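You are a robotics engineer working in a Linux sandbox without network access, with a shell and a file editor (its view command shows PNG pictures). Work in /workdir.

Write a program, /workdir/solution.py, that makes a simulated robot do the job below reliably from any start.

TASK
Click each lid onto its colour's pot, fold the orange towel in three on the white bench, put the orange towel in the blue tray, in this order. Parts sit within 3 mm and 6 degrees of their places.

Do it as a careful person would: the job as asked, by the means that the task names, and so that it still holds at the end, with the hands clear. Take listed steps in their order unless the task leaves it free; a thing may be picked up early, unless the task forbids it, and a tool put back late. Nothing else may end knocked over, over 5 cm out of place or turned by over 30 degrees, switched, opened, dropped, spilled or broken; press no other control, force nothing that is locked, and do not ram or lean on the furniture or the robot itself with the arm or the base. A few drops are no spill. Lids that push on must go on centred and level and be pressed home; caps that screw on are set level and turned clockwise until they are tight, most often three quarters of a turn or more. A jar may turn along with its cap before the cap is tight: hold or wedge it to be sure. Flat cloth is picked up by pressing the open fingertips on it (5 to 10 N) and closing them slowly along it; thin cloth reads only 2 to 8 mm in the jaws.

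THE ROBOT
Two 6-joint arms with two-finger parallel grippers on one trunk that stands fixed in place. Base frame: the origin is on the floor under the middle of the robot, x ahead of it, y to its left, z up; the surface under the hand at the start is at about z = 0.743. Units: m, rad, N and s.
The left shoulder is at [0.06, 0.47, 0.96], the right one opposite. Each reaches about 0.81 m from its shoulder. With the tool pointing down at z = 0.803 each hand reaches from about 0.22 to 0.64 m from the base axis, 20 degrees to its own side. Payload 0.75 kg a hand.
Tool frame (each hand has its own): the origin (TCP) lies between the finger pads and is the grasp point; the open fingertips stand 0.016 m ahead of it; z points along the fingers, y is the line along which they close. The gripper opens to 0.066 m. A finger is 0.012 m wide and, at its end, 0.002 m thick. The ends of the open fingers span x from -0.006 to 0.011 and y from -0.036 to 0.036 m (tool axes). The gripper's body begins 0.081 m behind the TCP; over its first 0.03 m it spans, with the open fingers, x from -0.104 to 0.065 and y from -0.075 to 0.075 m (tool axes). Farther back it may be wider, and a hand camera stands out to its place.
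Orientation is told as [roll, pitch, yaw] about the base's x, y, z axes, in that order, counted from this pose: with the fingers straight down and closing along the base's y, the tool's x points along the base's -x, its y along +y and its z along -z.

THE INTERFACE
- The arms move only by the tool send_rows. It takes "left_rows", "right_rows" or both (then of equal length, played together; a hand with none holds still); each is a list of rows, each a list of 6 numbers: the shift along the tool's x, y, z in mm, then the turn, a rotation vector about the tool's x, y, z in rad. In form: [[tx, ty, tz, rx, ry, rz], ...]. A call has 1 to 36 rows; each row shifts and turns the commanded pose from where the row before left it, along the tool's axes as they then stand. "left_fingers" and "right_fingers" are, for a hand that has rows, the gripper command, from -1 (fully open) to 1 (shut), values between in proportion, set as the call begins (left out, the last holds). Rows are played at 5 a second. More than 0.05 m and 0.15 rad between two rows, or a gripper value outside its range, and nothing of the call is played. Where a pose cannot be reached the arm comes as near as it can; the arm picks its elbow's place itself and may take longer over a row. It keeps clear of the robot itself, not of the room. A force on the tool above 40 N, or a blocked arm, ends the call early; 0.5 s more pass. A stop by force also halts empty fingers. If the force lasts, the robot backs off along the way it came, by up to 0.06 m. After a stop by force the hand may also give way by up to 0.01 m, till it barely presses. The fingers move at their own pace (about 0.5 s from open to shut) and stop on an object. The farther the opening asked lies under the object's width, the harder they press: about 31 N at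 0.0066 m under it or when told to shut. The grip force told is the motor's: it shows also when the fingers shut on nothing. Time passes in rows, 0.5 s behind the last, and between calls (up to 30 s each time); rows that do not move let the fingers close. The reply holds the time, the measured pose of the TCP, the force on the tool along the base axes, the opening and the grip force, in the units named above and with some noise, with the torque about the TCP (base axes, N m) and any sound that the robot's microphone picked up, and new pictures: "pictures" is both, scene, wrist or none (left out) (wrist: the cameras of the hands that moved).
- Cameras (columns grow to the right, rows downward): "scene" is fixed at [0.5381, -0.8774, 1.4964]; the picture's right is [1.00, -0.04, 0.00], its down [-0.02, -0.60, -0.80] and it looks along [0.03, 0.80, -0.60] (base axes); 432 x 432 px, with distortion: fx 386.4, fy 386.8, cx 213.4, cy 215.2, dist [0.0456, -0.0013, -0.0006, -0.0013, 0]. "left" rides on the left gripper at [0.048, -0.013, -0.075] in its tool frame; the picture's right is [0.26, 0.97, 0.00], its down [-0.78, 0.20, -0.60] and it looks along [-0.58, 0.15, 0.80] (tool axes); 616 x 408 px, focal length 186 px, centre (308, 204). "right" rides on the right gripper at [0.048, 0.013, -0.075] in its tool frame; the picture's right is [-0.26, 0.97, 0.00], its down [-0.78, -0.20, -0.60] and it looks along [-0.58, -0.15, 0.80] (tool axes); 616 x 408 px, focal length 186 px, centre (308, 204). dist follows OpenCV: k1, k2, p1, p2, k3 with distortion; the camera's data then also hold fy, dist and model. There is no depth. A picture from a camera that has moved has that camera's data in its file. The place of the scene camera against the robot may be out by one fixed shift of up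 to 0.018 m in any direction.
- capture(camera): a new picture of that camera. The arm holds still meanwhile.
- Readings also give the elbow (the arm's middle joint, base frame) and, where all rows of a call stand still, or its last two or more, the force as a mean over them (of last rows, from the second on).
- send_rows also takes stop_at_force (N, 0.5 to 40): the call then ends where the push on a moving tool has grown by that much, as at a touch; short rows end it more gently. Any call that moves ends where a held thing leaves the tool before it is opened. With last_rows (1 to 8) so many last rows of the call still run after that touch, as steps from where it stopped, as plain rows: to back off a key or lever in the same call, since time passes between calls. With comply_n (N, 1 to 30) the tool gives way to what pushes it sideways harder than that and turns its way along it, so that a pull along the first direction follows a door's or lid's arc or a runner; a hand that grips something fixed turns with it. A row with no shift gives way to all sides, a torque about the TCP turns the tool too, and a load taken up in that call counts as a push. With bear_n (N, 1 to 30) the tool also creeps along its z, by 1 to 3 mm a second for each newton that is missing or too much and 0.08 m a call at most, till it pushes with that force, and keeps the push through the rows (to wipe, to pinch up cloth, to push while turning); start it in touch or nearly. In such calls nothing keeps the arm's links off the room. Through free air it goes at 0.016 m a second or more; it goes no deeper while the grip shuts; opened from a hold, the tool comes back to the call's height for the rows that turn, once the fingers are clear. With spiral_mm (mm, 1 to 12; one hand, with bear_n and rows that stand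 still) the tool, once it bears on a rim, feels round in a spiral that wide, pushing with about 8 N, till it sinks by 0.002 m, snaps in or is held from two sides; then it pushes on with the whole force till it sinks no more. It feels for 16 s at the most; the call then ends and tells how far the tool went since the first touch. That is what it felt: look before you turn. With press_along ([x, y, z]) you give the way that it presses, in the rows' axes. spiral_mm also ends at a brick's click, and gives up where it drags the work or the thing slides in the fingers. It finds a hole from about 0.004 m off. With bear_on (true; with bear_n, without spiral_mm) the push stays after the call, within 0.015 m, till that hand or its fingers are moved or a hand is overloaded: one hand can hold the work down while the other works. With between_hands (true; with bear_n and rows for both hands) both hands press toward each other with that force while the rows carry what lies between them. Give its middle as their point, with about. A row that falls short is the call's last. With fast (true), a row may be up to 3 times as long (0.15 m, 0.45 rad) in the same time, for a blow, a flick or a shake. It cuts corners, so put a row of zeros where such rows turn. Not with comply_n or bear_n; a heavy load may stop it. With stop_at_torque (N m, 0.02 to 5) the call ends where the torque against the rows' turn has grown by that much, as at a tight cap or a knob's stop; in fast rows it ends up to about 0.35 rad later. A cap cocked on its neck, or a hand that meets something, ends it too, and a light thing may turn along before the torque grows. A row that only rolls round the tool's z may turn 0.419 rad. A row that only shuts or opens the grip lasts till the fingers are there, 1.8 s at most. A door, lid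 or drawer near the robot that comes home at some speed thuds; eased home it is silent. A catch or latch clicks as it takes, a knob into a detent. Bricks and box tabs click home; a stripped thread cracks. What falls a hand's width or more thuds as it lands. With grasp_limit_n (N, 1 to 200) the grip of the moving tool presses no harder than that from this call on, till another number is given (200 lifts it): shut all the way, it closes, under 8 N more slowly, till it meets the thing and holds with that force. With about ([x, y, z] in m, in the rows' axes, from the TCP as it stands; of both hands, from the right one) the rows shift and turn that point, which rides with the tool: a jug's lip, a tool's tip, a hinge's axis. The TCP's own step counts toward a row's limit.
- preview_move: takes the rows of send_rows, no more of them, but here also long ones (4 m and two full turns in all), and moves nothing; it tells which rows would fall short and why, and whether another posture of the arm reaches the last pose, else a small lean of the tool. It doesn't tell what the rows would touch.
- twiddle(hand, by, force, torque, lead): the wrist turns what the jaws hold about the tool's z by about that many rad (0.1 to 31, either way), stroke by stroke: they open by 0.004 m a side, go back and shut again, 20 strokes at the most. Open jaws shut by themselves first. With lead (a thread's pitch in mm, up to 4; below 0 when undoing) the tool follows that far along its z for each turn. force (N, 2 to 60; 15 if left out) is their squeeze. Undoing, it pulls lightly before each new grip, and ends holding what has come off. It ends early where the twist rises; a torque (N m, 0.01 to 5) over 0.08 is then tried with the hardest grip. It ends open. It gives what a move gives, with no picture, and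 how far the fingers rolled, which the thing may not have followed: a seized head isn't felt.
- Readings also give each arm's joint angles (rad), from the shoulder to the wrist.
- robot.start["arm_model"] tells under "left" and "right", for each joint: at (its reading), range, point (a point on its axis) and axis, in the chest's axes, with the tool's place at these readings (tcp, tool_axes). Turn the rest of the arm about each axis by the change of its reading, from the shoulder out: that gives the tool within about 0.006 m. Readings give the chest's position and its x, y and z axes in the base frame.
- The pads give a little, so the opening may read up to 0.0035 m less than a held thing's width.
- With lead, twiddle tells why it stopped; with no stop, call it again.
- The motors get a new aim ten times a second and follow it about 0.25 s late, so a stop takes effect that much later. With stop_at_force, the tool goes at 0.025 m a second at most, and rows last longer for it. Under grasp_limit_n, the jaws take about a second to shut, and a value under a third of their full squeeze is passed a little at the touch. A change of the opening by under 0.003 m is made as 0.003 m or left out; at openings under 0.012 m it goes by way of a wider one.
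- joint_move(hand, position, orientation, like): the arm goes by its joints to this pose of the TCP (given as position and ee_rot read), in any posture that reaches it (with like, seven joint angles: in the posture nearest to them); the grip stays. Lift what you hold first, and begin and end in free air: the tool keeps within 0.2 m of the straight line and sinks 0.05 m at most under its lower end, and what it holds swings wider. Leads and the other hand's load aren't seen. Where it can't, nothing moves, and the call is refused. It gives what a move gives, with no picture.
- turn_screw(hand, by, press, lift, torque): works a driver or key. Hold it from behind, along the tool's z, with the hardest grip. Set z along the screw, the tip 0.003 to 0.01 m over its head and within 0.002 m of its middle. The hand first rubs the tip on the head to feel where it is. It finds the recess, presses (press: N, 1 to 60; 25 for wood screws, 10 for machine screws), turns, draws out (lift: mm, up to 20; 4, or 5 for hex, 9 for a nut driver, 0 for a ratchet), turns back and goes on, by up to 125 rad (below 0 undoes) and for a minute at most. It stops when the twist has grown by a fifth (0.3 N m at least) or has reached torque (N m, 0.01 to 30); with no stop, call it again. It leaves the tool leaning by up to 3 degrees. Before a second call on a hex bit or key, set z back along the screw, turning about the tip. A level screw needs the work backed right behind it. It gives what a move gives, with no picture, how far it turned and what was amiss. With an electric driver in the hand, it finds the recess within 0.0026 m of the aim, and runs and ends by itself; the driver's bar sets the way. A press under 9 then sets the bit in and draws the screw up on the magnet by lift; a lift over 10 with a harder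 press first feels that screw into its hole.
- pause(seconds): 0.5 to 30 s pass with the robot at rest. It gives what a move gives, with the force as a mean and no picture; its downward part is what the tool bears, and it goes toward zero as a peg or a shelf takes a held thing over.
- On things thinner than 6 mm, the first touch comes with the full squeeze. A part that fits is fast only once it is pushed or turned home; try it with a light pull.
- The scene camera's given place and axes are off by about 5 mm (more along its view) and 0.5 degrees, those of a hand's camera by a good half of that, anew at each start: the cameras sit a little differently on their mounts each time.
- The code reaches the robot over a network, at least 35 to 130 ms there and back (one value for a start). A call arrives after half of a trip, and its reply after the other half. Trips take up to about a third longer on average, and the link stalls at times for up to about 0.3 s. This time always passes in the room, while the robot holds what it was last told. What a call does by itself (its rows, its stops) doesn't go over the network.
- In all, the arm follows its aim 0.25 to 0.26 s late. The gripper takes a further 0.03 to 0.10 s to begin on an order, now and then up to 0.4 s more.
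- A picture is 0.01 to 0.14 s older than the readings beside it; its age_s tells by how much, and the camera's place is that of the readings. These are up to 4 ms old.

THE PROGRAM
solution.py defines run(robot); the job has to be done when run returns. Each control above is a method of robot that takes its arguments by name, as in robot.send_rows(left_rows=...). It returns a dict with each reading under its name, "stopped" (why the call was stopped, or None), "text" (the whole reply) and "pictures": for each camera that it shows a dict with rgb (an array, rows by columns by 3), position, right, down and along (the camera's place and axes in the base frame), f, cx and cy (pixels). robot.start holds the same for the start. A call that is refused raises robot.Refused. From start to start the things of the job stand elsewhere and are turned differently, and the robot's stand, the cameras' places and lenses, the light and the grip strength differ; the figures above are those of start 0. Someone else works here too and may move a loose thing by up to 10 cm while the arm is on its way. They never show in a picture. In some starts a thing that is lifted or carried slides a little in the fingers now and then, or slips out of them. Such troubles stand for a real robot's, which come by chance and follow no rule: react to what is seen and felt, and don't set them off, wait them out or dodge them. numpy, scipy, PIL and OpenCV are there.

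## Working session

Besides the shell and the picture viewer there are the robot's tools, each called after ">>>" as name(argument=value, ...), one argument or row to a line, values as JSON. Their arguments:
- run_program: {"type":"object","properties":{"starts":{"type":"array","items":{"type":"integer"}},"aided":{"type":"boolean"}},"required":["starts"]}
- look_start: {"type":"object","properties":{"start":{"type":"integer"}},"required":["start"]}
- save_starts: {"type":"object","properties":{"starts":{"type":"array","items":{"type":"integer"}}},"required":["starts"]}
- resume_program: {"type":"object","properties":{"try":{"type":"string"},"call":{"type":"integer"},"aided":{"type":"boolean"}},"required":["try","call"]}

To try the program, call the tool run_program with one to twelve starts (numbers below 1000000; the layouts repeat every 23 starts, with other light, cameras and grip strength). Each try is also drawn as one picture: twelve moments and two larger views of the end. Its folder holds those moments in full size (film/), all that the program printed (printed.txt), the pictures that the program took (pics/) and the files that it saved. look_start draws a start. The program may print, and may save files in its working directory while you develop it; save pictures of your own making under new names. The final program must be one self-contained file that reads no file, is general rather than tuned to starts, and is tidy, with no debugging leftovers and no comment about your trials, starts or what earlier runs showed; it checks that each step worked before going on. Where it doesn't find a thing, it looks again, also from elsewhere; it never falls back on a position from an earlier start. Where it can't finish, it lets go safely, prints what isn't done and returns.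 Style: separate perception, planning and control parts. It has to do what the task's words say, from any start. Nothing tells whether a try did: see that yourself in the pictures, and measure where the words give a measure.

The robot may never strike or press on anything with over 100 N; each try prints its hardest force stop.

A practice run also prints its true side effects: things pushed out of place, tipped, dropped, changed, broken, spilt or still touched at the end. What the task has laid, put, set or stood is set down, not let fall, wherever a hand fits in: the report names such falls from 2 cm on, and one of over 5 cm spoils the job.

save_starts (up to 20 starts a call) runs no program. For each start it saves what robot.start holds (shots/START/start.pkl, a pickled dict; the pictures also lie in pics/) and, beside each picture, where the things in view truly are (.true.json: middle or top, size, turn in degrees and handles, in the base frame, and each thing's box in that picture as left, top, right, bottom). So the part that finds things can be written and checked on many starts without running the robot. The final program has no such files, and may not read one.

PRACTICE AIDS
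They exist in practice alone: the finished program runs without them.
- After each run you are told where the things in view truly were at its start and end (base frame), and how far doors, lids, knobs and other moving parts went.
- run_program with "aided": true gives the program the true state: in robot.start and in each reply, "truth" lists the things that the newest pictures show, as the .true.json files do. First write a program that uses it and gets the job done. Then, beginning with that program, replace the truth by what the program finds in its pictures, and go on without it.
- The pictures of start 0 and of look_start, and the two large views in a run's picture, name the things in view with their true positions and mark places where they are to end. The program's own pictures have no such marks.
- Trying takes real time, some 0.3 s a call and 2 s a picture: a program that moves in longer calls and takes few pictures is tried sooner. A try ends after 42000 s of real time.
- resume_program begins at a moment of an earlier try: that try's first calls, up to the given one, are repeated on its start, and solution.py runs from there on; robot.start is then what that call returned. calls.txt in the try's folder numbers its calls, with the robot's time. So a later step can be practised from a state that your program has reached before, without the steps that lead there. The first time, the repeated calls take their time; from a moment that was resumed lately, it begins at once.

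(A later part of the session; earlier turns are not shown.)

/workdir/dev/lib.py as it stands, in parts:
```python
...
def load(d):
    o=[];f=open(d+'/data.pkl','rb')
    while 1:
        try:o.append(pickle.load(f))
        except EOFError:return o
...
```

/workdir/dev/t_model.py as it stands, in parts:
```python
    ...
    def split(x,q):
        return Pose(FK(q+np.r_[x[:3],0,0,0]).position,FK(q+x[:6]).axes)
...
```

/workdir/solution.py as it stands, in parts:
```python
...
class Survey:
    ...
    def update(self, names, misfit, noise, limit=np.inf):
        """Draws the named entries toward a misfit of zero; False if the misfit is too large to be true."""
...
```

>>> run_program(
  starts=[325,326,327,328,329,330,331,332,333,334,335,336],
)

```text
start 325: the program ran to its end; ended at 447 s after 265 calls; force stops 0; side effects: none; picture: runs/049_start325/film.png
truly, at the start (base frame, m): paint pot block middle [0.644, 0.385, 0.767], turned -5.0 degrees; purple pot lid middle [0.312, 0.242, 0.748], turned 24.0 degrees; green pot lid middle [0.449, 0.458, 0.748], turned 62.0 degrees; yellow pot lid middle [0.355, 0.417, 0.748], turned -38.0 degrees; red pot lid middle [0.467, 0.259, 0.748], turned 123.0 degrees; blue pot lid middle [0.371, 0.559, 0.748], turned -52.0 degrees; orange towel middle [0.475, 0.085, 0.759], its own corners [[0.388, 0.092, 0.741], [0.488, 0.17, 0.776], [0.559, 0.128, 0.741], [0.499, -0.05, 0.742]], 28% lying open; white bench top [0.573, 0.055, 0.74], turned -91.0 degrees; blue tray top [0.449, -0.314, 0.744], turned -91.0 degrees; blue tray middle [0.449, -0.314, 0.758], turned -91.0 degrees
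truly, at the end (base frame, m): paint pot block middle [0.65, 0.382, 0.767], turned -3.0 degrees; purple pot lid middle [0.598, 0.44, 0.789], turned 61.0 degrees; green pot lid middle [0.708, 0.434, 0.789], turned 18.0 degrees; yellow pot lid middle [0.592, 0.33, 0.789], turned -41.0 degrees; red pot lid middle [0.702, 0.324, 0.789], turned 141.0 degrees; blue pot lid middle [0.65, 0.382, 0.789], turned -76.0 degrees; orange towel middle [0.453, -0.314, 0.75], its own corners [[0.294, -0.364, 0.745], [0.58, -0.368, 0.769], [0.608, -0.295, 0.763], [0.346, -0.326, 0.747]], 36% lying open; white bench top [0.573, 0.055, 0.74], turned -91.0 degrees; blue tray top [0.449, -0.314, 0.744], turned -91.0 degrees; blue tray middle [0.449, -0.314, 0.758], turned -91.0 degrees

start 326: the program ran to its end; ended at 1178 s after 552 calls; force stops 0; side effects: none; picture: runs/049_start326/film.png
truly, at the start (base frame, m): paint pot block middle [0.74, 0.383, 0.775], turned 101.0 degrees; purple pot lid middle [0.364, 0.132, 0.756], turned 177.0 degrees; green pot lid middle [0.468, 0.438, 0.756], turned -175.0 degrees; yellow pot lid middle [0.578, 0.199, 0.756], turned -101.0 degrees; red pot lid middle [0.462, 0.213, 0.756], turned -174.0 degrees; blue pot lid middle [0.475, 0.345, 0.756], turned -57.0 degrees; orange towel middle [0.525, -0.005, 0.768], its own corners [[0.447, 0.044, 0.749], [0.526, 0.08, 0.777], [0.601, 0.005, 0.749], [0.458, -0.093, 0.76]], 25% lying open; white bench top [0.595, 0.03, 0.748], turned -94.0 degrees; blue tray top [0.451, -0.331, 0.752], turned -94.0 degrees; blue tray middle [0.451, -0.331, 0.766], turned -94.0 degrees
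truly, at the end (base frame, m): paint pot block middle [0.742, 0.384, 0.775], turned 111.0 degrees; purple pot lid middle [0.71, 0.313, 0.797], turned 167.0 degrees; green pot lid middle [0.671, 0.416, 0.797], turned -169.0 degrees; yellow pot lid middle [0.813, 0.352, 0.797], turned -81.0 degrees; red pot lid middle [0.774, 0.455, 0.797], turned -133.0 degrees; blue pot lid middle [0.742, 0.384, 0.799], turned -35.0 degrees; orange towel middle [0.452, -0.321, 0.757], its own corners [[0.301, -0.372, 0.763], [0.569, -0.396, 0.764], [0.605, -0.281, 0.762], [0.319, -0.262, 0.77]], 37% lying open; white bench top [0.595, 0.03, 0.748], turned -94.0 degrees; blue tray top [0.451, -0.331, 0.752], turned -94.0 degrees; blue tray middle [0.451, -0.331, 0.766], turned -94.0 degrees

start 327: the program ran to its end; ended at 446 s after 256 calls; force stops 0; side effects: none; picture: runs/049_start327/film.png
truly, at the start (base frame, m): paint pot block middle [0.616, 0.425, 0.762], turned 161.0 degrees; purple pot lid middle [0.556, 0.174, 0.743], turned 98.0 degrees; green pot lid middle [0.42, 0.333, 0.743], turned 150.0 degrees; yellow pot lid middle [0.309, 0.142, 0.743], turned -116.0 degrees; red pot lid middle [0.433, 0.142, 0.743], turned 125.0 degrees; blue pot lid middle [0.399, 0.439, 0.743], turned 117.0 degrees; orange towel middle [0.412, -0.048, 0.755], its own corners [[0.332, 0.0, 0.736], [0.48, 0.038, 0.736], [0.513, -0.063, 0.736], [0.364, -0.192, 0.737]], 28% lying open; white bench top [0.57, 0.001, 0.736], turned -97.0 degrees; blue tray top [0.407, -0.352, 0.739], turned -97.0 degrees; blue tray middle [0.407, -0.352, 0.753], turned -97.0 degrees
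truly, at the end (base frame, m): paint pot block middle [0.616, 0.425, 0.762], turned 161.0 degrees; purple pot lid middle [0.65, 0.356, 0.785], turned 116.0 degrees; green pot lid middle [0.546, 0.391, 0.785], turned 162.0 degrees; yellow pot lid middle [0.685, 0.46, 0.785], turned -64.0 degrees; red pot lid middle [0.581, 0.495, 0.785], turned 169.0 degrees; blue pot lid middle [0.616, 0.425, 0.785], turned 120.0 degrees; orange towel middle [0.413, -0.345, 0.745], its own corners [[0.264, -0.392, 0.743], [0.541, -0.429, 0.752], [0.566, -0.313, 0.749], [0.298, -0.277, 0.755]], 35% lying open; white bench top [0.57, 0.001, 0.736], turned -97.0 degrees; blue tray top [0.407, -0.352, 0.739], turned -97.0 degrees; blue tray middle [0.407, -0.352, 0.753], turned -97.0 degrees

start 328: the program ran to its end; ended at 517 s after 302 calls; force stops 0; side effects: none; picture: runs/049_start328/film.png
truly, at the start (base frame, m): paint pot block middle [0.614, 0.322, 0.763], turned -47.0 degrees; purple pot lid middle [0.378, 0.528, 0.744], turned 1.0 degrees; green pot lid middle [0.417, 0.332, 0.744], turned -26.0 degrees; yellow pot lid middle [0.34, 0.203, 0.744], turned 37.0 degrees; red pot lid middle [0.483, 0.164, 0.744], turned 128.0 degrees; blue pot lid middle [0.588, 0.528, 0.744], turned 64.0 degrees; orange towel middle [0.458, -0.01, 0.753], its own corners [[0.358, -0.001, 0.737], [0.468, 0.091, 0.737], [0.589, 0.037, 0.737], [0.452, -0.168, 0.737]], 33% lying open; white bench top [0.599, 0.019, 0.736], turned -96.0 degrees; blue tray top [0.442, -0.337, 0.74], turned -96.0 degrees; blue tray middle [0.442, -0.337, 0.753], turned -96.0 degrees
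truly, at the end (base frame, m): paint pot block middle [0.616, 0.322, 0.763], turned -47.0 degrees; purple pot lid middle [0.62, 0.4, 0.785], turned -18.0 degrees; green pot lid middle [0.694, 0.319, 0.785], turned 26.0 degrees; yellow pot lid middle [0.538, 0.325, 0.785], turned 61.0 degrees; red pot lid middle [0.613, 0.244, 0.785], turned 143.0 degrees; blue pot lid middle [0.616, 0.322, 0.785], turned 43.0 degrees; orange towel middle [0.445, -0.329, 0.745], its own corners [[0.294, -0.379, 0.741], [0.571, -0.4, 0.748], [0.592, -0.29, 0.746], [0.312, -0.282, 0.75]], 33% lying open; white bench top [0.599, 0.019, 0.736], turned -96.0 degrees; blue tray top [0.442, -0.337, 0.74], turned -96.0 degrees; blue tray middle [0.442, -0.337, 0.753], turned -96.0 degrees

start 329: the program ran to its end; ended at 509 s after 305 calls; force stops 0; side effects: none; picture: runs/049_start329/film.png
truly, at the start (base frame, m): paint pot block middle [0.717, 0.225, 0.766], turned -129.0 degrees; purple pot lid middle [0.37, 0.071, 0.747], turned 36.0 degrees; green pot lid middle [0.422, 0.55, 0.747], turned 118.0 degrees; yellow pot lid middle [0.544, 0.142, 0.747], turned -178.0 degrees; red pot lid middle [0.529, 0.332, 0.747], turned -169.0 degrees; blue pot lid middle [0.433, 0.431, 0.747], turned -3.0 degrees; orange towel middle [0.559, -0.036, 0.76], its own corners [[0.465, 0.012, 0.745], [0.552, 0.046, 0.767], [0.608, 0.004, 0.74], [0.517, -0.165, 0.74]], 24% lying open; blue tray top [0.441, -0.34, 0.743], turned -97.0 degrees; blue tray middle [0.441, -0.34, 0.756], turned -97.0 degrees
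truly, at the end (base frame, m): paint pot block middle [0.725, 0.221, 0.766], turned -135.0 degrees; purple pot lid middle [0.802, 0.222, 0.788], turned 67.0 degrees; green pot lid middle [0.725, 0.143, 0.788], turned 29.0 degrees; yellow pot lid middle [0.724, 0.299, 0.788], turned -162.0 degrees; red pot lid middle [0.647, 0.22, 0.788], turned 179.0 degrees; blue pot lid middle [0.725, 0.221, 0.788], turned -25.0 degrees; orange towel middle [0.436, -0.351, 0.747], its own corners [[0.307, -0.285, 0.757], [0.585, -0.327, 0.752], [0.562, -0.429, 0.748], [0.286, -0.379, 0.759]], 35% lying open; white bench top [0.605, 0.012, 0.739], turned -97.0 degrees; blue tray top [0.441, -0.34, 0.743], turned -97.0 degrees; blue tray middle [0.441, -0.34, 0.756], turned -97.0 degrees

start 330: the program ran to its end; ended at 884 s after 439 calls; force stops 0; side effects: none; picture: runs/049_start330/film.png
truly, at the start (base frame, m): paint pot block middle [0.637, 0.267, 0.776], turned -135.0 degrees; purple pot lid middle [0.498, 0.462, 0.757], turned -156.0 degrees; green pot lid middle [0.395, 0.451, 0.757], turned 72.0 degrees; yellow pot lid middle [0.407, 0.343, 0.757], turned -32.0 degrees; red pot lid middle [0.416, 0.175, 0.757], turned 88.0 degrees; blue pot lid middle [0.3, 0.323, 0.757], turned -46.0 degrees; orange towel middle [0.523, 0.07, 0.769], its own corners [[0.44, 0.087, 0.75], [0.505, 0.152, 0.775], [0.621, 0.097, 0.75], [0.505, -0.061, 0.751]], 25% lying open; white bench top [0.578, 0.048, 0.749], turned -92.0 degrees; blue tray top [0.447, -0.318, 0.753], turned -92.0 degrees; blue tray middle [0.447, -0.318, 0.766], turned -92.0 degrees
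truly, at the end (base frame, m): paint pot block middle [0.641, 0.267, 0.776], turned -132.0 degrees; purple pot lid middle [0.719, 0.271, 0.798], turned -123.0 degrees; green pot lid middle [0.645, 0.19, 0.798], turned 96.0 degrees; yellow pot lid middle [0.638, 0.345, 0.798], turned -26.0 degrees; red pot lid middle [0.564, 0.264, 0.798], turned 110.0 degrees; blue pot lid middle [0.641, 0.267, 0.798], turned 0.0 degrees; orange towel middle [0.448, -0.296, 0.758], its own corners [[0.314, -0.373, 0.756], [0.583, -0.331, 0.773], [0.568, -0.248, 0.768], [0.305, -0.284, 0.755]], 32% lying open; white bench top [0.578, 0.048, 0.749], turned -92.0 degrees; blue tray top [0.447, -0.318, 0.753], turned -92.0 degrees; blue tray middle [0.447, -0.318, 0.766], turned -92.0 degrees

start 331: the program ran to its end; ended at 379 s after 237 calls; force stops 0; side effects: none; picture: runs/049_start331/film.png
truly, at the start (base frame, m): paint pot block middle [0.606, 0.505, 0.762], turned 152.0 degrees; purple pot lid middle [0.461, 0.368, 0.743], turned -93.0 degrees; green pot lid middle [0.367, 0.59, 0.743], turned -81.0 degrees; yellow pot lid middle [0.385, 0.402, 0.743], turned 21.0 degrees; red pot lid middle [0.548, 0.32, 0.743], turned 166.0 degrees; blue pot lid middle [0.386, 0.273, 0.743], turned -160.0 degrees; orange towel middle [0.507, 0.083, 0.755], its own corners [[0.421, 0.162, 0.741], [0.583, 0.158, 0.736], [0.59, 0.066, 0.736], [0.427, -0.048, 0.737]], 28% lying open; white bench top [0.589, 0.123, 0.735], turned -96.0 degrees; blue tray top [0.43, -0.232, 0.739], turned -96.0 degrees; blue tray middle [0.43, -0.232, 0.752], turned -96.0 degrees
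truly, at the end (base frame, m): paint pot block middle [0.621, 0.508, 0.762], turned 151.0 degrees; purple pot lid middle [0.643, 0.433, 0.784], turned -82.0 degrees; green pot lid middle [0.547, 0.486, 0.784], turned -101.0 degrees; yellow pot lid middle [0.696, 0.529, 0.784], turned 95.0 degrees; red pot lid middle [0.599, 0.582, 0.784], turned -166.0 degrees; blue pot lid middle [0.621, 0.508, 0.784], turned -123.0 degrees; orange towel middle [0.43, -0.237, 0.744], its own corners [[0.29, -0.183, 0.745], [0.56, -0.192, 0.741], [0.567, -0.296, 0.757], [0.289, -0.275, 0.759]], 34% lying open; white bench top [0.589, 0.123, 0.735], turned -96.0 degrees; blue tray top [0.43, -0.232, 0.739], turned -96.0 degrees; blue tray middle [0.43, -0.232, 0.752], turned -96.0 degrees

start 332: the program ran to its end; ended at 418 s after 249 calls; force stops 0; side effects: none; picture: runs/049_start332/film.png
truly, at the start (base frame, m): paint pot block middle [0.614, 0.373, 0.774], turned -174.0 degrees; purple pot lid middle [0.32, 0.55, 0.755], turned 136.0 degrees; green pot lid middle [0.442, 0.594, 0.755], turned -144.0 degrees; yellow pot lid middle [0.323, 0.233, 0.755], turned -15.0 degrees; red pot lid middle [0.414, 0.337, 0.755], turned 157.0 degrees; blue pot lid middle [0.295, 0.395, 0.755], turned 137.0 degrees; orange towel middle [0.467, 0.081, 0.767], its own corners [[0.375, 0.086, 0.748], [0.486, 0.178, 0.748], [0.54, 0.116, 0.748], [0.447, -0.066, 0.749]], 28% lying open; white bench top [0.575, 0.138, 0.747], turned -92.0 degrees; blue tray top [0.439, -0.226, 0.751], turned -92.0 degrees; blue tray middle [0.439, -0.226, 0.764], turned -92.0 degrees
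truly, at the end (base frame, m): paint pot block middle [0.617, 0.373, 0.774], turned -175.0 degrees; purple pot lid middle [0.676, 0.323, 0.796], turned 166.0 degrees; green pot lid middle [0.567, 0.314, 0.796], turned -180.0 degrees; yellow pot lid middle [0.667, 0.433, 0.796], turned 23.0 degrees; red pot lid middle [0.557, 0.423, 0.796], turned 173.0 degrees; blue pot lid middle [0.617, 0.373, 0.796], turned 143.0 degrees; orange towel middle [0.441, -0.23, 0.757], its own corners [[0.308, -0.169, 0.754], [0.576, -0.192, 0.762], [0.565, -0.33, 0.752], [0.285, -0.271, 0.755]], 36% lying open; white bench top [0.575, 0.138, 0.747], turned -92.0 degrees; blue tray top [0.439, -0.226, 0.751], turned -92.0 degrees; blue tray middle [0.439, -0.226, 0.764], turned -92.0 degrees

start 333: the program ran to its end; ended at 421 s after 254 calls; force stops 0; side effects: none; picture: runs/049_start333/film.png
truly, at the start (base frame, m): paint pot block middle [0.645, 0.419, 0.76], turned -58.0 degrees; purple pot lid middle [0.35, 0.256, 0.741], turned 99.0 degrees; green pot lid middle [0.466, 0.391, 0.741], turned 35.0 degrees; yellow pot lid middle [0.386, 0.491, 0.741], turned 94.0 degrees; red pot lid middle [0.522, 0.12, 0.741], turned 18.0 degrees; blue pot lid middle [0.428, 0.272, 0.741], turned 86.0 degrees; orange towel middle [0.503, -0.055, 0.752], its own corners [[0.409, -0.039, 0.734], [0.475, 0.02, 0.752], [0.58, -0.021, 0.734], [0.466, -0.206, 0.758]], 26% lying open; white bench top [0.574, -0.013, 0.733], turned -97.0 degrees; blue tray top [0.412, -0.367, 0.737], turned -97.0 degrees
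truly, at the end (base frame, m): paint pot block middle [0.65, 0.419, 0.76], turned -59.0 degrees; purple pot lid middle [0.669, 0.494, 0.782], turned 134.0 degrees; green pot lid middle [0.726, 0.4, 0.782], turned 83.0 degrees; yellow pot lid middle [0.575, 0.438, 0.782], turned 88.0 degrees; red pot lid middle [0.632, 0.343, 0.782], turned 41.0 degrees; blue pot lid middle [0.65, 0.419, 0.782], turned 108.0 degrees; orange towel middle [0.407, -0.385, 0.744], its own corners [[0.26, -0.319, 0.742], [0.537, -0.377, 0.739], [0.531, -0.482, 0.761], [0.256, -0.406, 0.738]], 35% lying open; white bench top [0.574, -0.013, 0.733], turned -97.0 degrees; blue tray top [0.412, -0.367, 0.737], turned -97.0 degrees; blue tray middle [0.412, -0.367, 0.75], turned -97.0 degrees

start 334: the program ran to its end; ended at 759 s after 370 calls; force stops 0; side effects: none; picture: runs/049_start334/film.png
truly, at the start (base frame, m): paint pot block middle [0.594, 0.399, 0.772], turned 12.0 degrees; purple pot lid middle [0.427, 0.217, 0.753], turned 35.0 degrees; green pot lid middle [0.416, 0.433, 0.753], turned 65.0 degrees; yellow pot lid middle [0.4, 0.015, 0.753], turned 119.0 degrees; red pot lid middle [0.633, 0.181, 0.753], turned 166.0 degrees; blue pot lid middle [0.428, 0.342, 0.753], turned 90.0 degrees; orange towel middle [0.593, -0.079, 0.765], its own corners [[0.531, -0.017, 0.746], [0.617, 0.007, 0.773], [0.669, -0.109, 0.746], [0.535, -0.177, 0.769]], 23% lying open; white bench top [0.663, -0.021, 0.745], turned -95.0 degrees; blue tray top [0.512, -0.38, 0.749], turned -95.0 degrees; blue tray middle [0.512, -0.38, 0.762], turned -95.0 degrees
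truly, at the end (base frame, m): paint pot block middle [0.6, 0.397, 0.772], turned 12.0 degrees; purple pot lid middle [0.534, 0.439, 0.794], turned 67.0 degrees; green pot lid middle [0.642, 0.463, 0.794], turned 70.0 degrees; yellow pot lid middle [0.558, 0.332, 0.794], turned 158.0 degrees; red pot lid middle [0.665, 0.355, 0.794], turned -178.0 degrees; blue pot lid middle [0.6, 0.397, 0.794], turned 100.0 degrees; orange towel middle [0.52, -0.376, 0.754], its own corners [[0.678, -0.332, 0.756], [0.412, -0.316, 0.758], [0.372, -0.412, 0.766], [0.645, -0.441, 0.757]], 33% lying open; white bench top [0.663, -0.021, 0.745], turned -95.0 degrees; blue tray top [0.512, -0.38, 0.749], turned -95.0 degrees; blue tray middle [0.512, -0.38, 0.762], turned -95.0 degrees

start 335: the program ran to its end; ended at 705 s after 372 calls; force stops 1, the hardest at 46 N; side effects: none; picture: runs/049_start335/film.png
truly, at the start (base frame, m): paint pot block middle [0.612, 0.447, 0.763], turned 90.0 degrees; purple pot lid middle [0.389, 0.53, 0.744], turned 108.0 degrees; green pot lid middle [0.386, 0.403, 0.744], turned -174.0 degrees; yellow pot lid middle [0.389, 0.633, 0.744], turned -38.0 degrees; red pot lid middle [0.449, 0.264, 0.744], turned -36.0 degrees; blue pot lid middle [0.39, 0.178, 0.744], turned 13.0 degrees; orange towel middle [0.555, 0.093, 0.758], its own corners [[0.452, 0.107, 0.741], [0.526, 0.163, 0.763], [0.636, 0.097, 0.737], [0.511, -0.047, 0.737]], 25% lying open; white bench top [0.593, 0.107, 0.736], turned -96.0 degrees; blue tray top [0.436, -0.249, 0.74], turned -96.0 degrees; blue tray middle [0.436, -0.249, 0.754], turned -96.0 degrees
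truly, at the end (base frame, m): paint pot block middle [0.619, 0.448, 0.763], turned 89.0 degrees; purple pot lid middle [0.563, 0.394, 0.785], turned 87.0 degrees; green pot lid middle [0.566, 0.504, 0.785], turned -145.0 degrees; yellow pot lid middle [0.673, 0.392, 0.785], turned -73.0 degrees; red pot lid middle [0.675, 0.502, 0.785], turned -4.0 degrees; blue pot lid middle [0.619, 0.448, 0.785], turned 51.0 degrees; orange towel middle [0.43, -0.244, 0.745], its own corners [[0.581, -0.193, 0.746], [0.292, -0.189, 0.75], [0.285, -0.309, 0.752], [0.563, -0.318, 0.741]], 35% lying open; white bench top [0.593, 0.107, 0.736], turned -96.0 degrees; blue tray top [0.436, -0.249, 0.74], turned -96.0 degrees; blue tray middle [0.436, -0.249, 0.754], turned -96.0 degrees

start 336: the program ran to its end; ended at 434 s after 262 calls; force stops 0; side effects: none; picture: runs/049_start336/film.png
truly, at the start (base frame, m): paint pot block middle [0.617, 0.424, 0.771], turned 118.0 degrees; purple pot lid middle [0.427, 0.362, 0.752], turned -164.0 degrees; green pot lid middle [0.313, 0.559, 0.752], turned 63.0 degrees; yellow pot lid middle [0.278, 0.185, 0.752], turned 43.0 degrees; red pot lid middle [0.495, 0.213, 0.752], turned 28.0 degrees; blue pot lid middle [0.33, 0.27, 0.752], turned 6.0 degrees; orange towel middle [0.448, 0.033, 0.762], its own corners [[0.365, 0.039, 0.745], [0.481, 0.131, 0.745], [0.535, 0.06, 0.745], [0.418, -0.109, 0.745]], 28% lying open; white bench top [0.565, 0.056, 0.744], turned -90.0 degrees; blue tray top [0.442, -0.313, 0.748], turned -90.0 degrees; blue tray middle [0.442, -0.313, 0.761], turned -90.0 degrees
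truly, at the end (base frame, m): paint pot block middle [0.626, 0.423, 0.771], turned 119.0 degrees; purple pot lid middle [0.605, 0.348, 0.793], turned -164.0 degrees; green pot lid middle [0.551, 0.444, 0.793], turned 43.0 degrees; yellow pot lid middle [0.701, 0.402, 0.793], turned 130.0 degrees; red pot lid middle [0.647, 0.498, 0.793], turned 62.0 degrees; blue pot lid middle [0.626, 0.423, 0.793], turned 38.0 degrees; orange towel middle [0.446, -0.305, 0.752], its own corners [[0.325, -0.388, 0.757], [0.598, -0.328, 0.758], [0.58, -0.225, 0.755], [0.313, -0.283, 0.755]], 34% lying open; white bench top [0.565, 0.056, 0.744], turned -90.0 degrees; blue tray top [0.442, -0.313, 0.748], turned -90.0 degrees; blue tray middle [0.442, -0.313, 0.761], turned -90.0 degrees
```

```bash
cd /workdir; ls runs/049_start326 runs/049_start326/film; ls runs/049_start326/pics | wc -l; head -c 1500 runs/049_start326/calls.txt; grep -n -i "pop\|snap" runs/049_start326/calls.txt | cut -c1-250 | head -20; cat runs/049_start*/printed.txt
```

```text
runs/049_start326:
calls.txt
film
film.png
pics
printed.txt
solution.py

runs/049_start326/film:
00_0s.png
01_67s.png
02_115s.png
03_217s.png
04_399s.png
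05_539s.png
06_620s.png
07_715s.png
08_880s.png
09_1054s.png
10_1126s.png
11_1178s.png
228
1 0.2 s capture
2 4.4 s send_rows
3 4.5 s capture
4 4.7 s capture
5 4.9 s capture
6 7.6 s send_rows
7 7.7 s capture
8 8.2 s capture
9 12.1 s send_rows
10 15.2 s send_rows
11 15.3 s capture
12 18.7 s send_rows
13 18.8 s capture
14 20.2 s send_rows
15 21.4 s send_rows
16 22.5 s send_rows
17 23.6 s send_rows
18 23.7 s capture
19 25.0 s send_rows
20 26.3 s send_rows
21 29.1 s send_rows
22 29.3 s capture
23 31.1 s send_rows
24 32.2 s send_rows
25 33.2 s send_rows
26 34.5 s send_rows
27 37.2 s send_rows
28 38.2 s send_rows
29 39.3 s send_rows
30 40.9 s send_rows
31 42.5 s send_rows
32 44.3 s send_rows
33 44.5 s capture
34 46.6 s send_rows
35 47.6 s send_rows
36 48.7 s send_rows
37 49.9 s send_rows
38 51.0 s send_rows
39 52.0 s send_rows
40 53.1 s send_rows
41 54.5 s send_rows
42 58.7 s send_rows
43 58.8 s capture
44 62.9 s send_rows
45 63.0 s capture
46 67.4 s send_rows
47 68.7 s send_rows
48 69.9 s send_rows
49 71.0 s send_rows
50 71.1 s capture
51 72.4 s send_rows
52 73.7 s send_rows
53 77.1 s send_rows
54 77.3 s capture
55 79.2 s send_rows
56 80.2 s send_rows
57 81.3 s send_rows
58 82.5 s send_rows
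59 85.2 s send_rows
60 86.2 s send_rows
61 87.3 s send_rows
62 89.4 s send_rows
63 90.8 s send_rows
64 92.5 s send_rows
65 92.7 s capture
66 94.8 s send_rows
67 95.9 s send_rows
68 97.0 s send_rows
69 98.2 s send_rows
70 99.5 s send_rows
71 100.5 s send_rows
72 101.6 s send_rows
73 103.0 s send_rows
74 105.1 s send_rows
75 105.3 s capture
76 107.5 s send_rows
77 108.5 s send_rows
78 1
```

View /workdir/runs/049_start326/film.png

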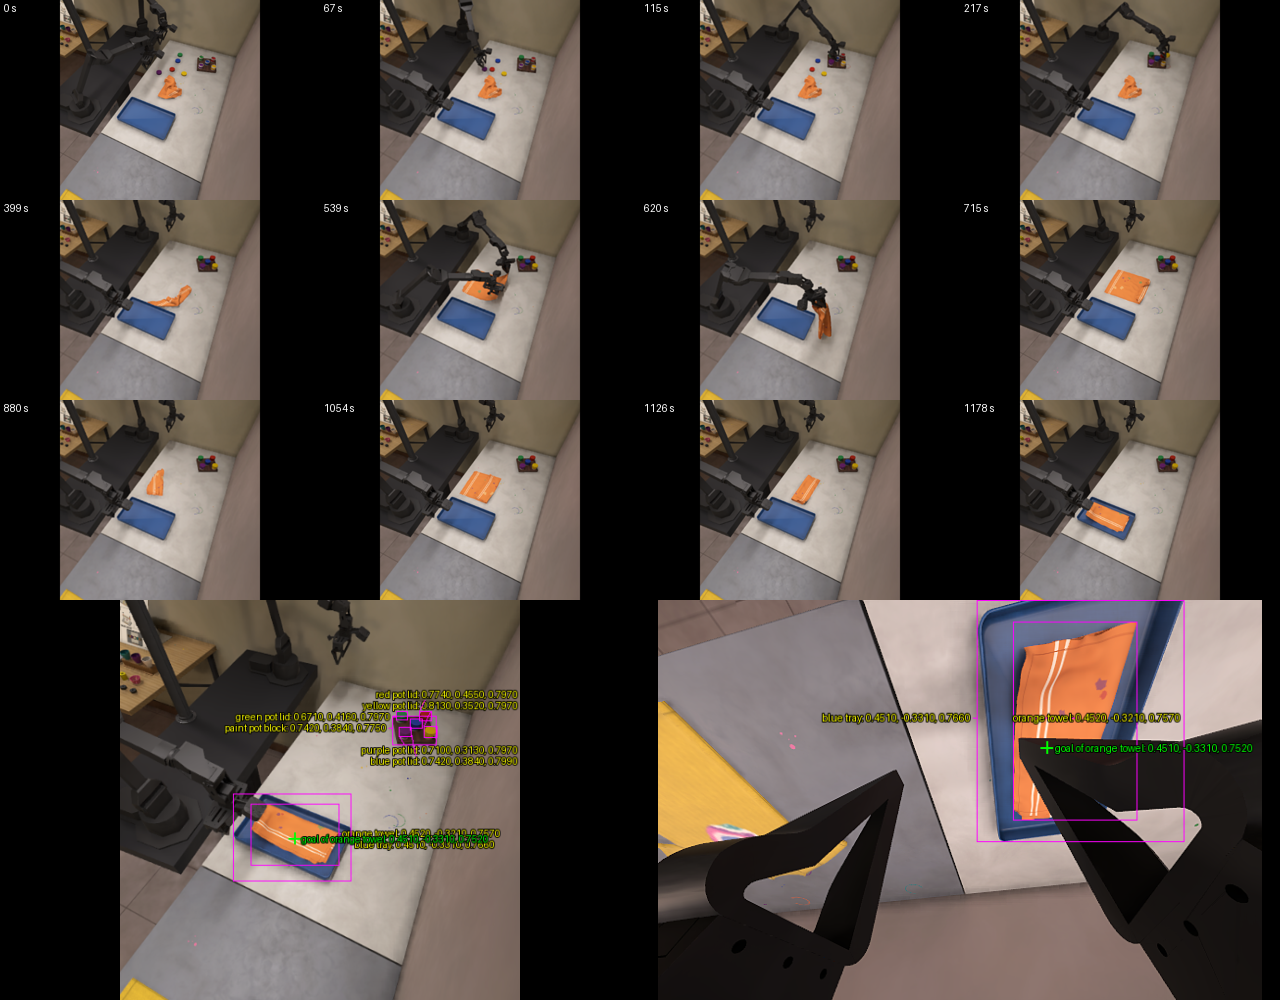

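```bash
cd /workdir; sed -n 60,215p runs/049_start326/calls.txt | awk '{printf "%s:%s%s ", $1,$2,($4=="capture"?"C":"")}'; echo; ls runs/049_start326/pics | grep png | head -50 | tr '\n' ' '; cat dev/mont.py; cat dev/trace.py
```

```text
60:86.2 61:87.3 62:89.4 63:90.8 64:92.5 65:92.7C 66:94.8 67:95.9 68:97.0 69:98.2 70:99.5 71:100.5 72:101.6 73:103.0 74:105.1 75:105.3C 76:107.5 77:108.5 78:109.5 79:110.8 80:112.1 81:114.7 82:115.8 83:117.9 84:119.3 85:119.5C 86:122.6 87:122.8C 88:123.5C 89:123.8C 90:126.8 91:126.9C 92:128.3 93:129.6 94:130.6 95:131.7 96:131.8C 97:133.1 98:134.3 99:137.4 100:137.5C 101:139.7 102:140.7 103:141.8 104:143.1 105:145.8 106:146.8 107:147.9 108:149.2 109:150.6 110:152.3 111:152.5C 112:154.7 113:155.8 114:156.8 115:158.1 116:159.2 117:160.2 118:161.3 119:162.3 120:163.8 121:166.9 122:167.0C 123:168.4 124:169.7 125:170.7 126:171.8 127:171.9C 128:173.2 129:174.4 130:178.1 131:178.2C 132:180.2 133:181.3 134:182.4 135:183.6 136:186.3 137:187.5 138:188.6 139:190.2 140:191.7 141:193.4 142:193.5C 143:195.9 144:196.9 145:198.0 146:199.2 147:200.2 148:201.3 149:202.3 150:203.8 151:206.9 152:207.1C 153:208.4 154:209.7 155:210.7 156:211.8 157:212.0C 158:213.2 159:214.5 160:217.4 161:217.5C 162:219.6 163:220.6 164:221.7 165:222.9 166:225.6 167:226.8 168:227.9 169:229.9 170:231.4 171:233.1 172:233.2C 173:235.6 174:236.6 175:237.7 176:239.0 177:240.3 178:241.4 179:242.8 180:243.0C 181:246.0 182:246.2C 183:249.1 184:250.3 185:251.4 186:252.4 187:256.3 188:258.0 189:258.1C 190:260.7 191:260.9C 192:264.6 193:264.7C 194:268.9 195:269.0C 196:274.0 197:280.5 198:281.5 199:282.6 200:284.0 201:285.3 202:293.1 203:299.2 204:300.9 205:302.9 206:307.6 207:307.7C 208:311.4 209:311.6C 210:316.3 211:319.3 212:320.4 213:321.5 214:322.5 215:328.4 
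000_left.png 000_right.png 000_scene.png 001_scene.png 003_left.png 004_right.png 005_right.png 008_right.png 009_left.png 013_left.png 015_left.png 021_left.png 026_left.png 040_left.png 053_left.png 055_left.png 061_left.png 066_left.png 080_left.png 092_left.png 104_left.png 107_left.png 108_left.png 109_scene.png 111_left.png 117_left.png 121_left.png 134_left.png 147_left.png 152_left.png 157_left.png 170_left.png 181_left.png 186_left.png 191_left.png 203_left.png 212_left.png 214_left.png 222_left.png 224_left.png 226_scene.png 228_right.png 242_scene.png 244_left.png 259_scene.png 261_left.png 277_scene.png 279_right.png 292_scene.png 294_right.png import sys,cv2,numpy as np,os
# usage: mont.py out cols scale files...
def mont(ims,cols,out=None,labels=None):
    H=max(i.shape[0] for i in ims);W=max(i.shape[1] for i in ims)
    rows=-(-len(ims)//cols)
    M=np.zeros((rows*H,cols*W,3),np.uint8)
    for k,i in enumerate(ims):
        if i.ndim==2: i=np.dstack([i]*3)
        i=np.ascontiguousarray(i).copy()
        if labels: 
            cv2.putText(i,str(labels[k]),(3,14),0,0.5,(0,0,0),3); cv2.putText(i,str(labels[k]),(3,14),0,0.5,(0,255,255),1)
        M[k//cols*H:k//cols*H+i.shape[0],k%cols*W:k%cols*W+i.shape[1]]=i
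    if out: cv2.imwrite(out,M,[1,92])
    return M
if __name__=='__main__':
    out,cols,sc=sys.argv[1],int(sys.argv[2]),float(sys.argv[3])
    fs=sys.argv[4:]
    mont([cv2.resize(cv2.imread(f),None,fx=sc,fy=sc,interpolation=cv2.INTER_CUBIC if sc>1 else cv2.INTER_AREA) for f in fs],cols,out,[os.path.basename(f)[:-4] for f in fs])
# ---- development only ----
import pickle
np.set_printoptions(suppress=True,precision=4,linewidth=200)
class Tap:
    "records calls; TAP.say writes to log.txt"
    def __init__(s,robot):
        s.r=robot; s.start=robot.start; s.Refused=robot.Refused; s.last=robot.start; s.n=0; s.f=open('log.txt','w'); s.data=[]; s.t=0; s.pk=open('data.pkl','wb')
        globals()['TAP']=s
    def __getattr__(s,k):
        def call(**kw):
            r=getattr(s.r,k)(**kw); s.n+=1; s.last=r; s.t=r.get('time',s.t)
            if r['stopped']: s.say('STOPPED',r['stopped'])
            for l in r['text'].split('\n'):
                if not l.startswith(('left_','right_','time','chest','left joints','right joints','taken','stopped','stops so far')): s.say('TEXT',l[:200])
            return r
        return call
    def say(s,*a): print('#%d %.0fs'%(s.n,s.t),*a,file=s.f,flush=True)
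    def keep(s,**kw): pickle.dump(dict(kw,n=s.n),s.pk); s.pk.flush()
    def T(s,n):
        o={}
        for t in s.last.get('truth',[]):
            if t['name']==n:o.update(t)
        return o
def picdata(P): return dict(rgb=P.rgb.astype(np.uint8),position=P.position,right=P.axes[:,0],down=P.axes[:,1],along=P.axes[:,2],f=P.focal[0],fy=P.focal[1],cx=P.centre[0]+.5,cy=P.centre[1]+.5,dist=P.dist,white=P.white,hidden=np.packbits(P.hidden>0))
_hp=Rig.hand_picture;_sp=Rig.scene_picture
def hp(s,arm):
    P=_hp(s,arm); TAP.keep(kind='pic',cam=arm.name,pic=picdata(P),joints=arm.joints,pose=tuple(arm.pose),opening=arm.opening,truth=TAP.last.get('truth')); return P
def sp(s):
    P=_sp(s); TAP.keep(kind='pic',cam='scene',pic=picdata(P),truth=TAP.last.get('truth')); return P
Rig.hand_picture=hp;Rig.scene_picture=sp
def brief(x):
    if isinstance(x,Fit): return 'Fit%s %s %s'%(x.position.round(4),np.degrees(turn_vector(x.axes)).round(1),x.support)
    if isinstance(x,Pose): return 'Pose%s'%x.position.round(3)
    if isinstance(x,Arm): return x.name
    if isinstance(x,Picture): return 'pic:'+str(x.camera)
    if isinstance(x,np.ndarray): return str(x.round(3).tolist()) if x.size<13 else 'arr%s'%(x.shape,)
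    if isinstance(x,(float,np.floating)): return '%.3f'%x
    if isinstance(x,(list,tuple)): return '('+', '.join(map(brief,x[:8]))+')'
    if isinstance(x,dict): return '{'+', '.join(brief(k)+':'+brief(v) for k,v in x.items())+'}'
    if hasattr(x,'__dataclass_fields__'): return type(x).__name__+brief(list(vars(x).values()))
    return str(x)[:40]
def spy(owner,*names,pre=True):
    for n in names:
        f=globals()[n] if owner is None else getattr(owner,n)
        def g(*a,_f=f,_n=n,**k):
            if pre: TAP.say('>',_n,*[brief(x) for x in a[(owner is not None):]])
            r=_f(*a,**k)
            if r is not None or not pre: TAP.say('<',_n,brief(r))
            return r
        if owner is None: globals()[n]=g
        else: setattr(owner,n,g)
import os
START=int(os.getcwd().split('start')[-1].split('_')[0]) if 'start' in os.getcwd() else 0
def _plain(v):
    if isinstance(v,Picture): return ('Picture',{k:x for k,x in vars(v).items() if k!='mounting'})
    return ('Pose',v.position,v.axes) if isinstance(v,Pose) else v
def _rich(v):
    if isinstance(v,tuple) and v[0]=='Pose': return Pose(*v[1:])
    if isinstance(v,tuple) and v[0]=='Picture':
        p=Picture.__new__(Picture);vars(p).update(v[1]);return p
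    return v
def checkpoint(rig,tag):
    st=dict(survey=vars(rig.survey),white=rig.scene_white,arms=[{k:_plain(v) for k,v in vars(a).items() if k!='kinematics'} for a in rig.arms],start={k:v for k,v in TAP.start.items() if k!='pictures'})
    pickle.dump(st,open('state%d.pkl'%TAP.n,'wb'));TAP.say('CHECKPOINT',tag)
def restore(robot,path):
    st=pickle.load(open(path,'rb'));robot.start=st['start'];robot.n=int(path.split('state')[-1][:-4]);rig=Rig(robot);vars(rig.survey).update(st['survey']);rig.scene_white=st['white']
    for a,d in zip(rig.arms,st['arms']): vars(a).update({k:_rich(v) for k,v in d.items()})
    return rig
```

```bash
cd /workdir; cp solution.py final_049.py; cat > dev/probe.py <<'EOF'
def run(robot):
    print([l for l in robot.start["text"].split("\n") if not l.startswith(("left_","right_","chest"))][:6], robot.start.get("left_force"), robot.start.get("left_position"))
    for cam in ("scene","left"):
        r=robot.capture(camera=cam)
        print([(t["name"][:6],t.get("middle")) for t in r["truth"] if "pot" in t["name"]])
EOF
cp dev/probe.py solution.py; cd runs/049_start326/pics; python ../../../dev/mont.py /workdir/view/a.jpg 3 0.8 134_left.png 147_left.png 170_left.png 181_left.png 203_left.png 212_left.png 214_left.png 222_left.png 224_left.png
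```

```text
(no output)
```

>>> resume_program(
  try="049_start326",
  call=182,
  aided=true,
)

```text
start 326: the program ran to its end; ended at 247 s after 2 calls; force stops 0; side effects: none; picture: runs/050_start326/film.png
truly, at the start (base frame, m): paint pot block middle [0.74, 0.383, 0.775], turned 101.0 degrees; purple pot lid middle [0.364, 0.132, 0.756], turned 177.0 degrees; green pot lid middle [0.468, 0.438, 0.756], turned -175.0 degrees; yellow pot lid middle [0.578, 0.199, 0.756], turned -101.0 degrees; red pot lid middle [0.462, 0.213, 0.756], turned -174.0 degrees; blue pot lid middle [0.475, 0.345, 0.756], turned -57.0 degrees; orange towel middle [0.525, -0.005, 0.768], its own corners [[0.447, 0.044, 0.749], [0.526, 0.08, 0.777], [0.601, 0.005, 0.749], [0.458, -0.093, 0.76]], 25% lying open; white bench top [0.595, 0.03, 0.748], turned -94.0 degrees; blue tray top [0.451, -0.331, 0.752], turned -94.0 degrees; blue tray middle [0.451, -0.331, 0.766], turned -94.0 degrees
truly, at the end (base frame, m): paint pot block middle [0.645, 0.399, 0.775], turned 105.0 degrees; purple pot lid middle [0.606, 0.332, 0.797], turned 161.0 degrees; green pot lid middle [0.578, 0.438, 0.797], turned -175.0 degrees; yellow pot lid middle [0.712, 0.359, 0.797], turned -88.0 degrees; red pot lid middle [0.685, 0.466, 0.797], turned -140.0 degrees; blue pot lid middle [0.645, 0.399, 0.797], turned -49.0 degrees; orange towel middle [0.525, -0.005, 0.768], its own corners [[0.447, 0.044, 0.749], [0.526, 0.08, 0.777], [0.601, 0.005, 0.749], [0.458, -0.093, 0.76]], 25% lying open; white bench top [0.595, 0.03, 0.748], turned -94.0 degrees; blue tray top [0.451, -0.331, 0.752], turned -94.0 degrees; blue tray middle [0.451, -0.331, 0.766], turned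 -94.0 degrees
['taken'] [13.5, -0.7, 1.4] [0.5913, 0.4225, 1.019]
[('paint ', None), ('purple', None), ('green ', None), ('yellow', None), ('red po', None), ('blue p', None)]
[('paint ', None), ('purple', None), ('green ', None), ('yellow', None), ('red po', None), ('blue p', None)]
```

View /workdir/view/a.jpg

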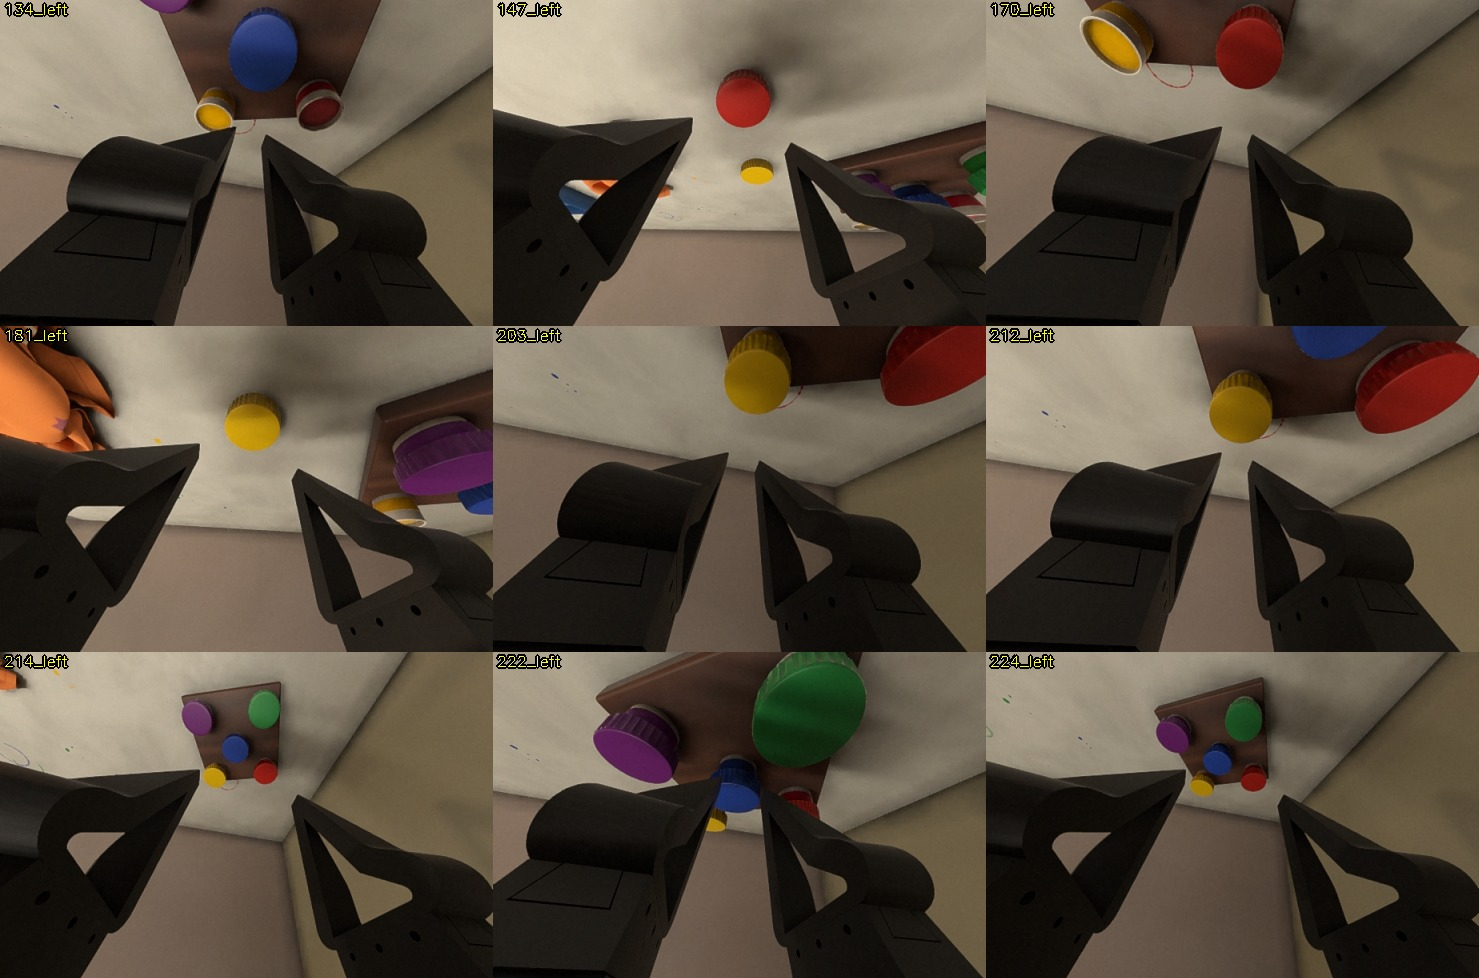

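>>> resume_program(
  try="049_start326",
  call=187,
  aided=true,
)

```text
start 326: the program ran to its end; ended at 257 s after 2 calls; force stops 0; side effects: pot lid blue is still touched; picture: runs/051_start326/film.png
truly, at the start (base frame, m): paint pot block middle [0.74, 0.383, 0.775], turned 101.0 degrees; purple pot lid middle [0.364, 0.132, 0.756], turned 177.0 degrees; green pot lid middle [0.468, 0.438, 0.756], turned -175.0 degrees; yellow pot lid middle [0.578, 0.199, 0.756], turned -101.0 degrees; red pot lid middle [0.462, 0.213, 0.756], turned -174.0 degrees; blue pot lid middle [0.475, 0.345, 0.756], turned -57.0 degrees; orange towel middle [0.525, -0.005, 0.768], its own corners [[0.447, 0.044, 0.749], [0.526, 0.08, 0.777], [0.601, 0.005, 0.749], [0.458, -0.093, 0.76]], 25% lying open; white bench top [0.595, 0.03, 0.748], turned -94.0 degrees; blue tray top [0.451, -0.331, 0.752], turned -94.0 degrees; blue tray middle [0.451, -0.331, 0.766], turned -94.0 degrees
truly, at the end (base frame, m): paint pot block middle [0.743, 0.384, 0.775], turned 111.0 degrees; purple pot lid middle [0.711, 0.313, 0.797], turned 167.0 degrees; green pot lid middle [0.672, 0.416, 0.797], turned -169.0 degrees; yellow pot lid middle [0.814, 0.352, 0.797], turned -81.0 degrees; red pot lid middle [0.775, 0.455, 0.797], turned -133.0 degrees; blue pot lid middle [0.743, 0.383, 0.803], turned -38.0 degrees; orange towel middle [0.525, -0.005, 0.768], its own corners [[0.447, 0.044, 0.749], [0.526, 0.08, 0.777], [0.601, 0.005, 0.749], [0.458, -0.093, 0.76]], 25% lying open; white bench top [0.595, 0.03, 0.748], turned -94.0 degrees; blue tray top [0.451, -0.331, 0.752], turned -94.0 degrees; blue tray middle [0.451, -0.331, 0.766], turned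 -94.0 degrees
['time: 256.3', "left joints allow a turn about the tool's z of: [2.967, -3.142]", 'heard: pop'] [-14.2, 1.5, 0.9] [0.7177, 0.3897, 0.7933]
[('paint ', None), ('purple', None), ('green ', None), ('yellow', None), ('red po', None), ('blue p', None)]
[('paint ', None), ('purple', None), ('green ', None), ('yellow', None), ('red po', None), ('blue p', None)]
```

```bash
cd /workdir; cp final_049.py solution.py; grep -l "pop" runs/*/log.txt; grep -c "push_block_back" runs/0{27,28,32,34,35,47}*/log.txt | head -3; grep -l "draw_block_near" runs/0{27,28,32,34,35,47}*/log.txt; cat dev/towel_trace.py | head -30; cd dev; cat > /tmp/d.py <<'EOF'
import json,glob,numpy as np
R=[]
for d in glob.glob('/workdir/shots/*'):
    T={}
    for cam in ['scene','left','right']:
        try:
            for t in json.load(open(f'{d}/pics/000_{cam}.true.json'))['things']: T.setdefault(t['name'],{}).update(t)
        except Exception as e: pass
    b=T.get('paint pot block')
    if not b: continue
    if not R: print(b)
    m=np.array(b.get('middle') or b.get('position') or b.get('at'))
    R.append((round(float(np.hypot(m[0]-.06,m[1]-.47)),3),int(d.split('/')[-1]),int(d.split('/')[-1])%23))
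R.sort(); print(len(R),R[-40:])
EOF
python /tmp/d.py
```

```text
runs/016_start4/log.txt
runs/020_start53/log.txt
runs/032_start122/log.txt
runs/035_start306/log.txt
runs/027_start101/log.txt:1
runs/027_start104/log.txt:1
runs/027_start110/log.txt:1
runs/027_start123/log.txt
runs/027_start215/log.txt
runs/028_start108/log.txt
runs/028_start111/log.txt
runs/028_start123/log.txt
runs/032_start119/log.txt
runs/032_start122/log.txt
runs/035_start303/log.txt
runs/035_start306/log.txt
runs/035_start307/log.txt
runs/047_start315/log.txt
runs/047_start318/log.txt
OP={'op':'start','par':{}}
_init=TowelJob.__init__
def _i(s,*a): _init(s,*a);globals()['JOB']=s
TowelJob.__init__=_i
_find=Lookout.find_towel
def find(lo,h):
    t=_find(lo,h);s=JOB;T=TAP.T('orange towel');z=s.survey.bench_z;u=s.survey.pose('bench').axes[:2,0];sh=t.sheet(u)
    if s.folds==2 and sh.length>sh.width: sh=t.sheet(across(u))
    C=np.array(T['own_corners']) if T else np.zeros((0,3))
    loc=np.c_[(C[:,:2]-sh.centre)@np.c_[sh.along,across(sh.along)],C[:,2]-z]
    TAP.say('SEE',OP['op'],OP['par'],'folds',s.folds,'%dx%d r%d'%(sh.length*1000,sh.width*1000,t.raggedness(sh)*1000),'whole',t.whole,T.get('lies_open'),'top',T and round((T['top_z']-z)*1000),str((loc*1000).round().astype(int).tolist()).replace(' ',''))
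    TAP.keep(kind='towel',cam='',op=OP['op'],par=dict(OP['par']),folds=s.folds,colour=(np.clip(t.view.colour*200,0,255)).astype(np.uint8),low=t.view.low,cell=t.view.cell,outline=t.outline,centre=t.centre,sheet=vars(sh),rag=t.raggedness(sh),C=C,loc=loc,T=T,z=z,u=u,tray=s.survey['tray'].copy(),bench=s.survey['bench'].copy())
    OP.update(op='none',par={});return t
Lookout.find_towel=find
_pinch=ClothHands.pinch
def pinch(s,m,*a):
    TAP.keep(kind='pinch',cam='',tools=[tuple(p[0]) for p in m.paths.values()],width=m.width)
    ok=_pinch(s,m,*a);OP['par']['held']=[round(a.opening*1000,1) for a in m.paths] if ok else 0
    OP['par']['tilt']=[round(np.degrees(np.arccos(min(1,-p[0].axes[2,2])))) for p in m.paths.values()];TAP.say('PINCH',ok,[(a.name[0],a.opening,round(np.degrees(np.arccos(min(1,-p[0].axes[2,2]))))) for a,p in m.paths.items()]);return ok
ClothHands.pinch=pinch
_lg=ClothHands.let_go
def let_go(s,w):
    OP['par'].setdefault('op',[a.opening*1000 for a in w]);OP['par']['z']=[round((a.tip[2]-s.rig.survey.bench_z)*1000) for a in w];TAP.say('LETGO',[(a.name[0],a.opening,round((a.tip[2]-s.rig.survey.bench_z)*1000),a.force.round().tolist()) for a in w]);return _lg(s,w)
ClothHands.let_go=let_go
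spy(LidJob,'draw_block_near','push_block_back','put_back','cap','press','find_block');spy(LidJob,'grasp','hook',pre=False);spy(Rig,'recover');spy(TrayMover,'slide');spy(ClothHands,'advance',pre=False);spy(ClothMove,'following');spy(Lookout,'sight_tray',pre=False)
RNG=np.random.default_rng(START);VARY={}
for _n in('spread','shift','fold','stow'):
    def _g(s,*a,_f=getattr(TowelJob,_n),_n=_n):
        OP['op']=_n
        for k,v in VARY.get(_n,{}).items(): globals()[k]=OP['par'][k]=float(RNG.choice(v))
{'name': 'paint pot block', 'centre': [0.644, 0.385, 0.776], 'size': [0.17, 0.17, 0.054], 'yaw': -5.0, 'tilt': 0, 'foot_top_z': [0.749, 0.803], 'box': [528, 133, 616, 162]}Traceback (most recent call last):
  File "/tmp/d.py", line 13, in <module>
    R.append((round(float(np.hypot(m[0]-.06,m[1]-.47)),3),int(d.split('/')[-1]),int(d.split('/')[-1])%23))
                                   ~^^^
IndexError: too many indices for array: array is 0-dimensional, but 1 were indexed
```

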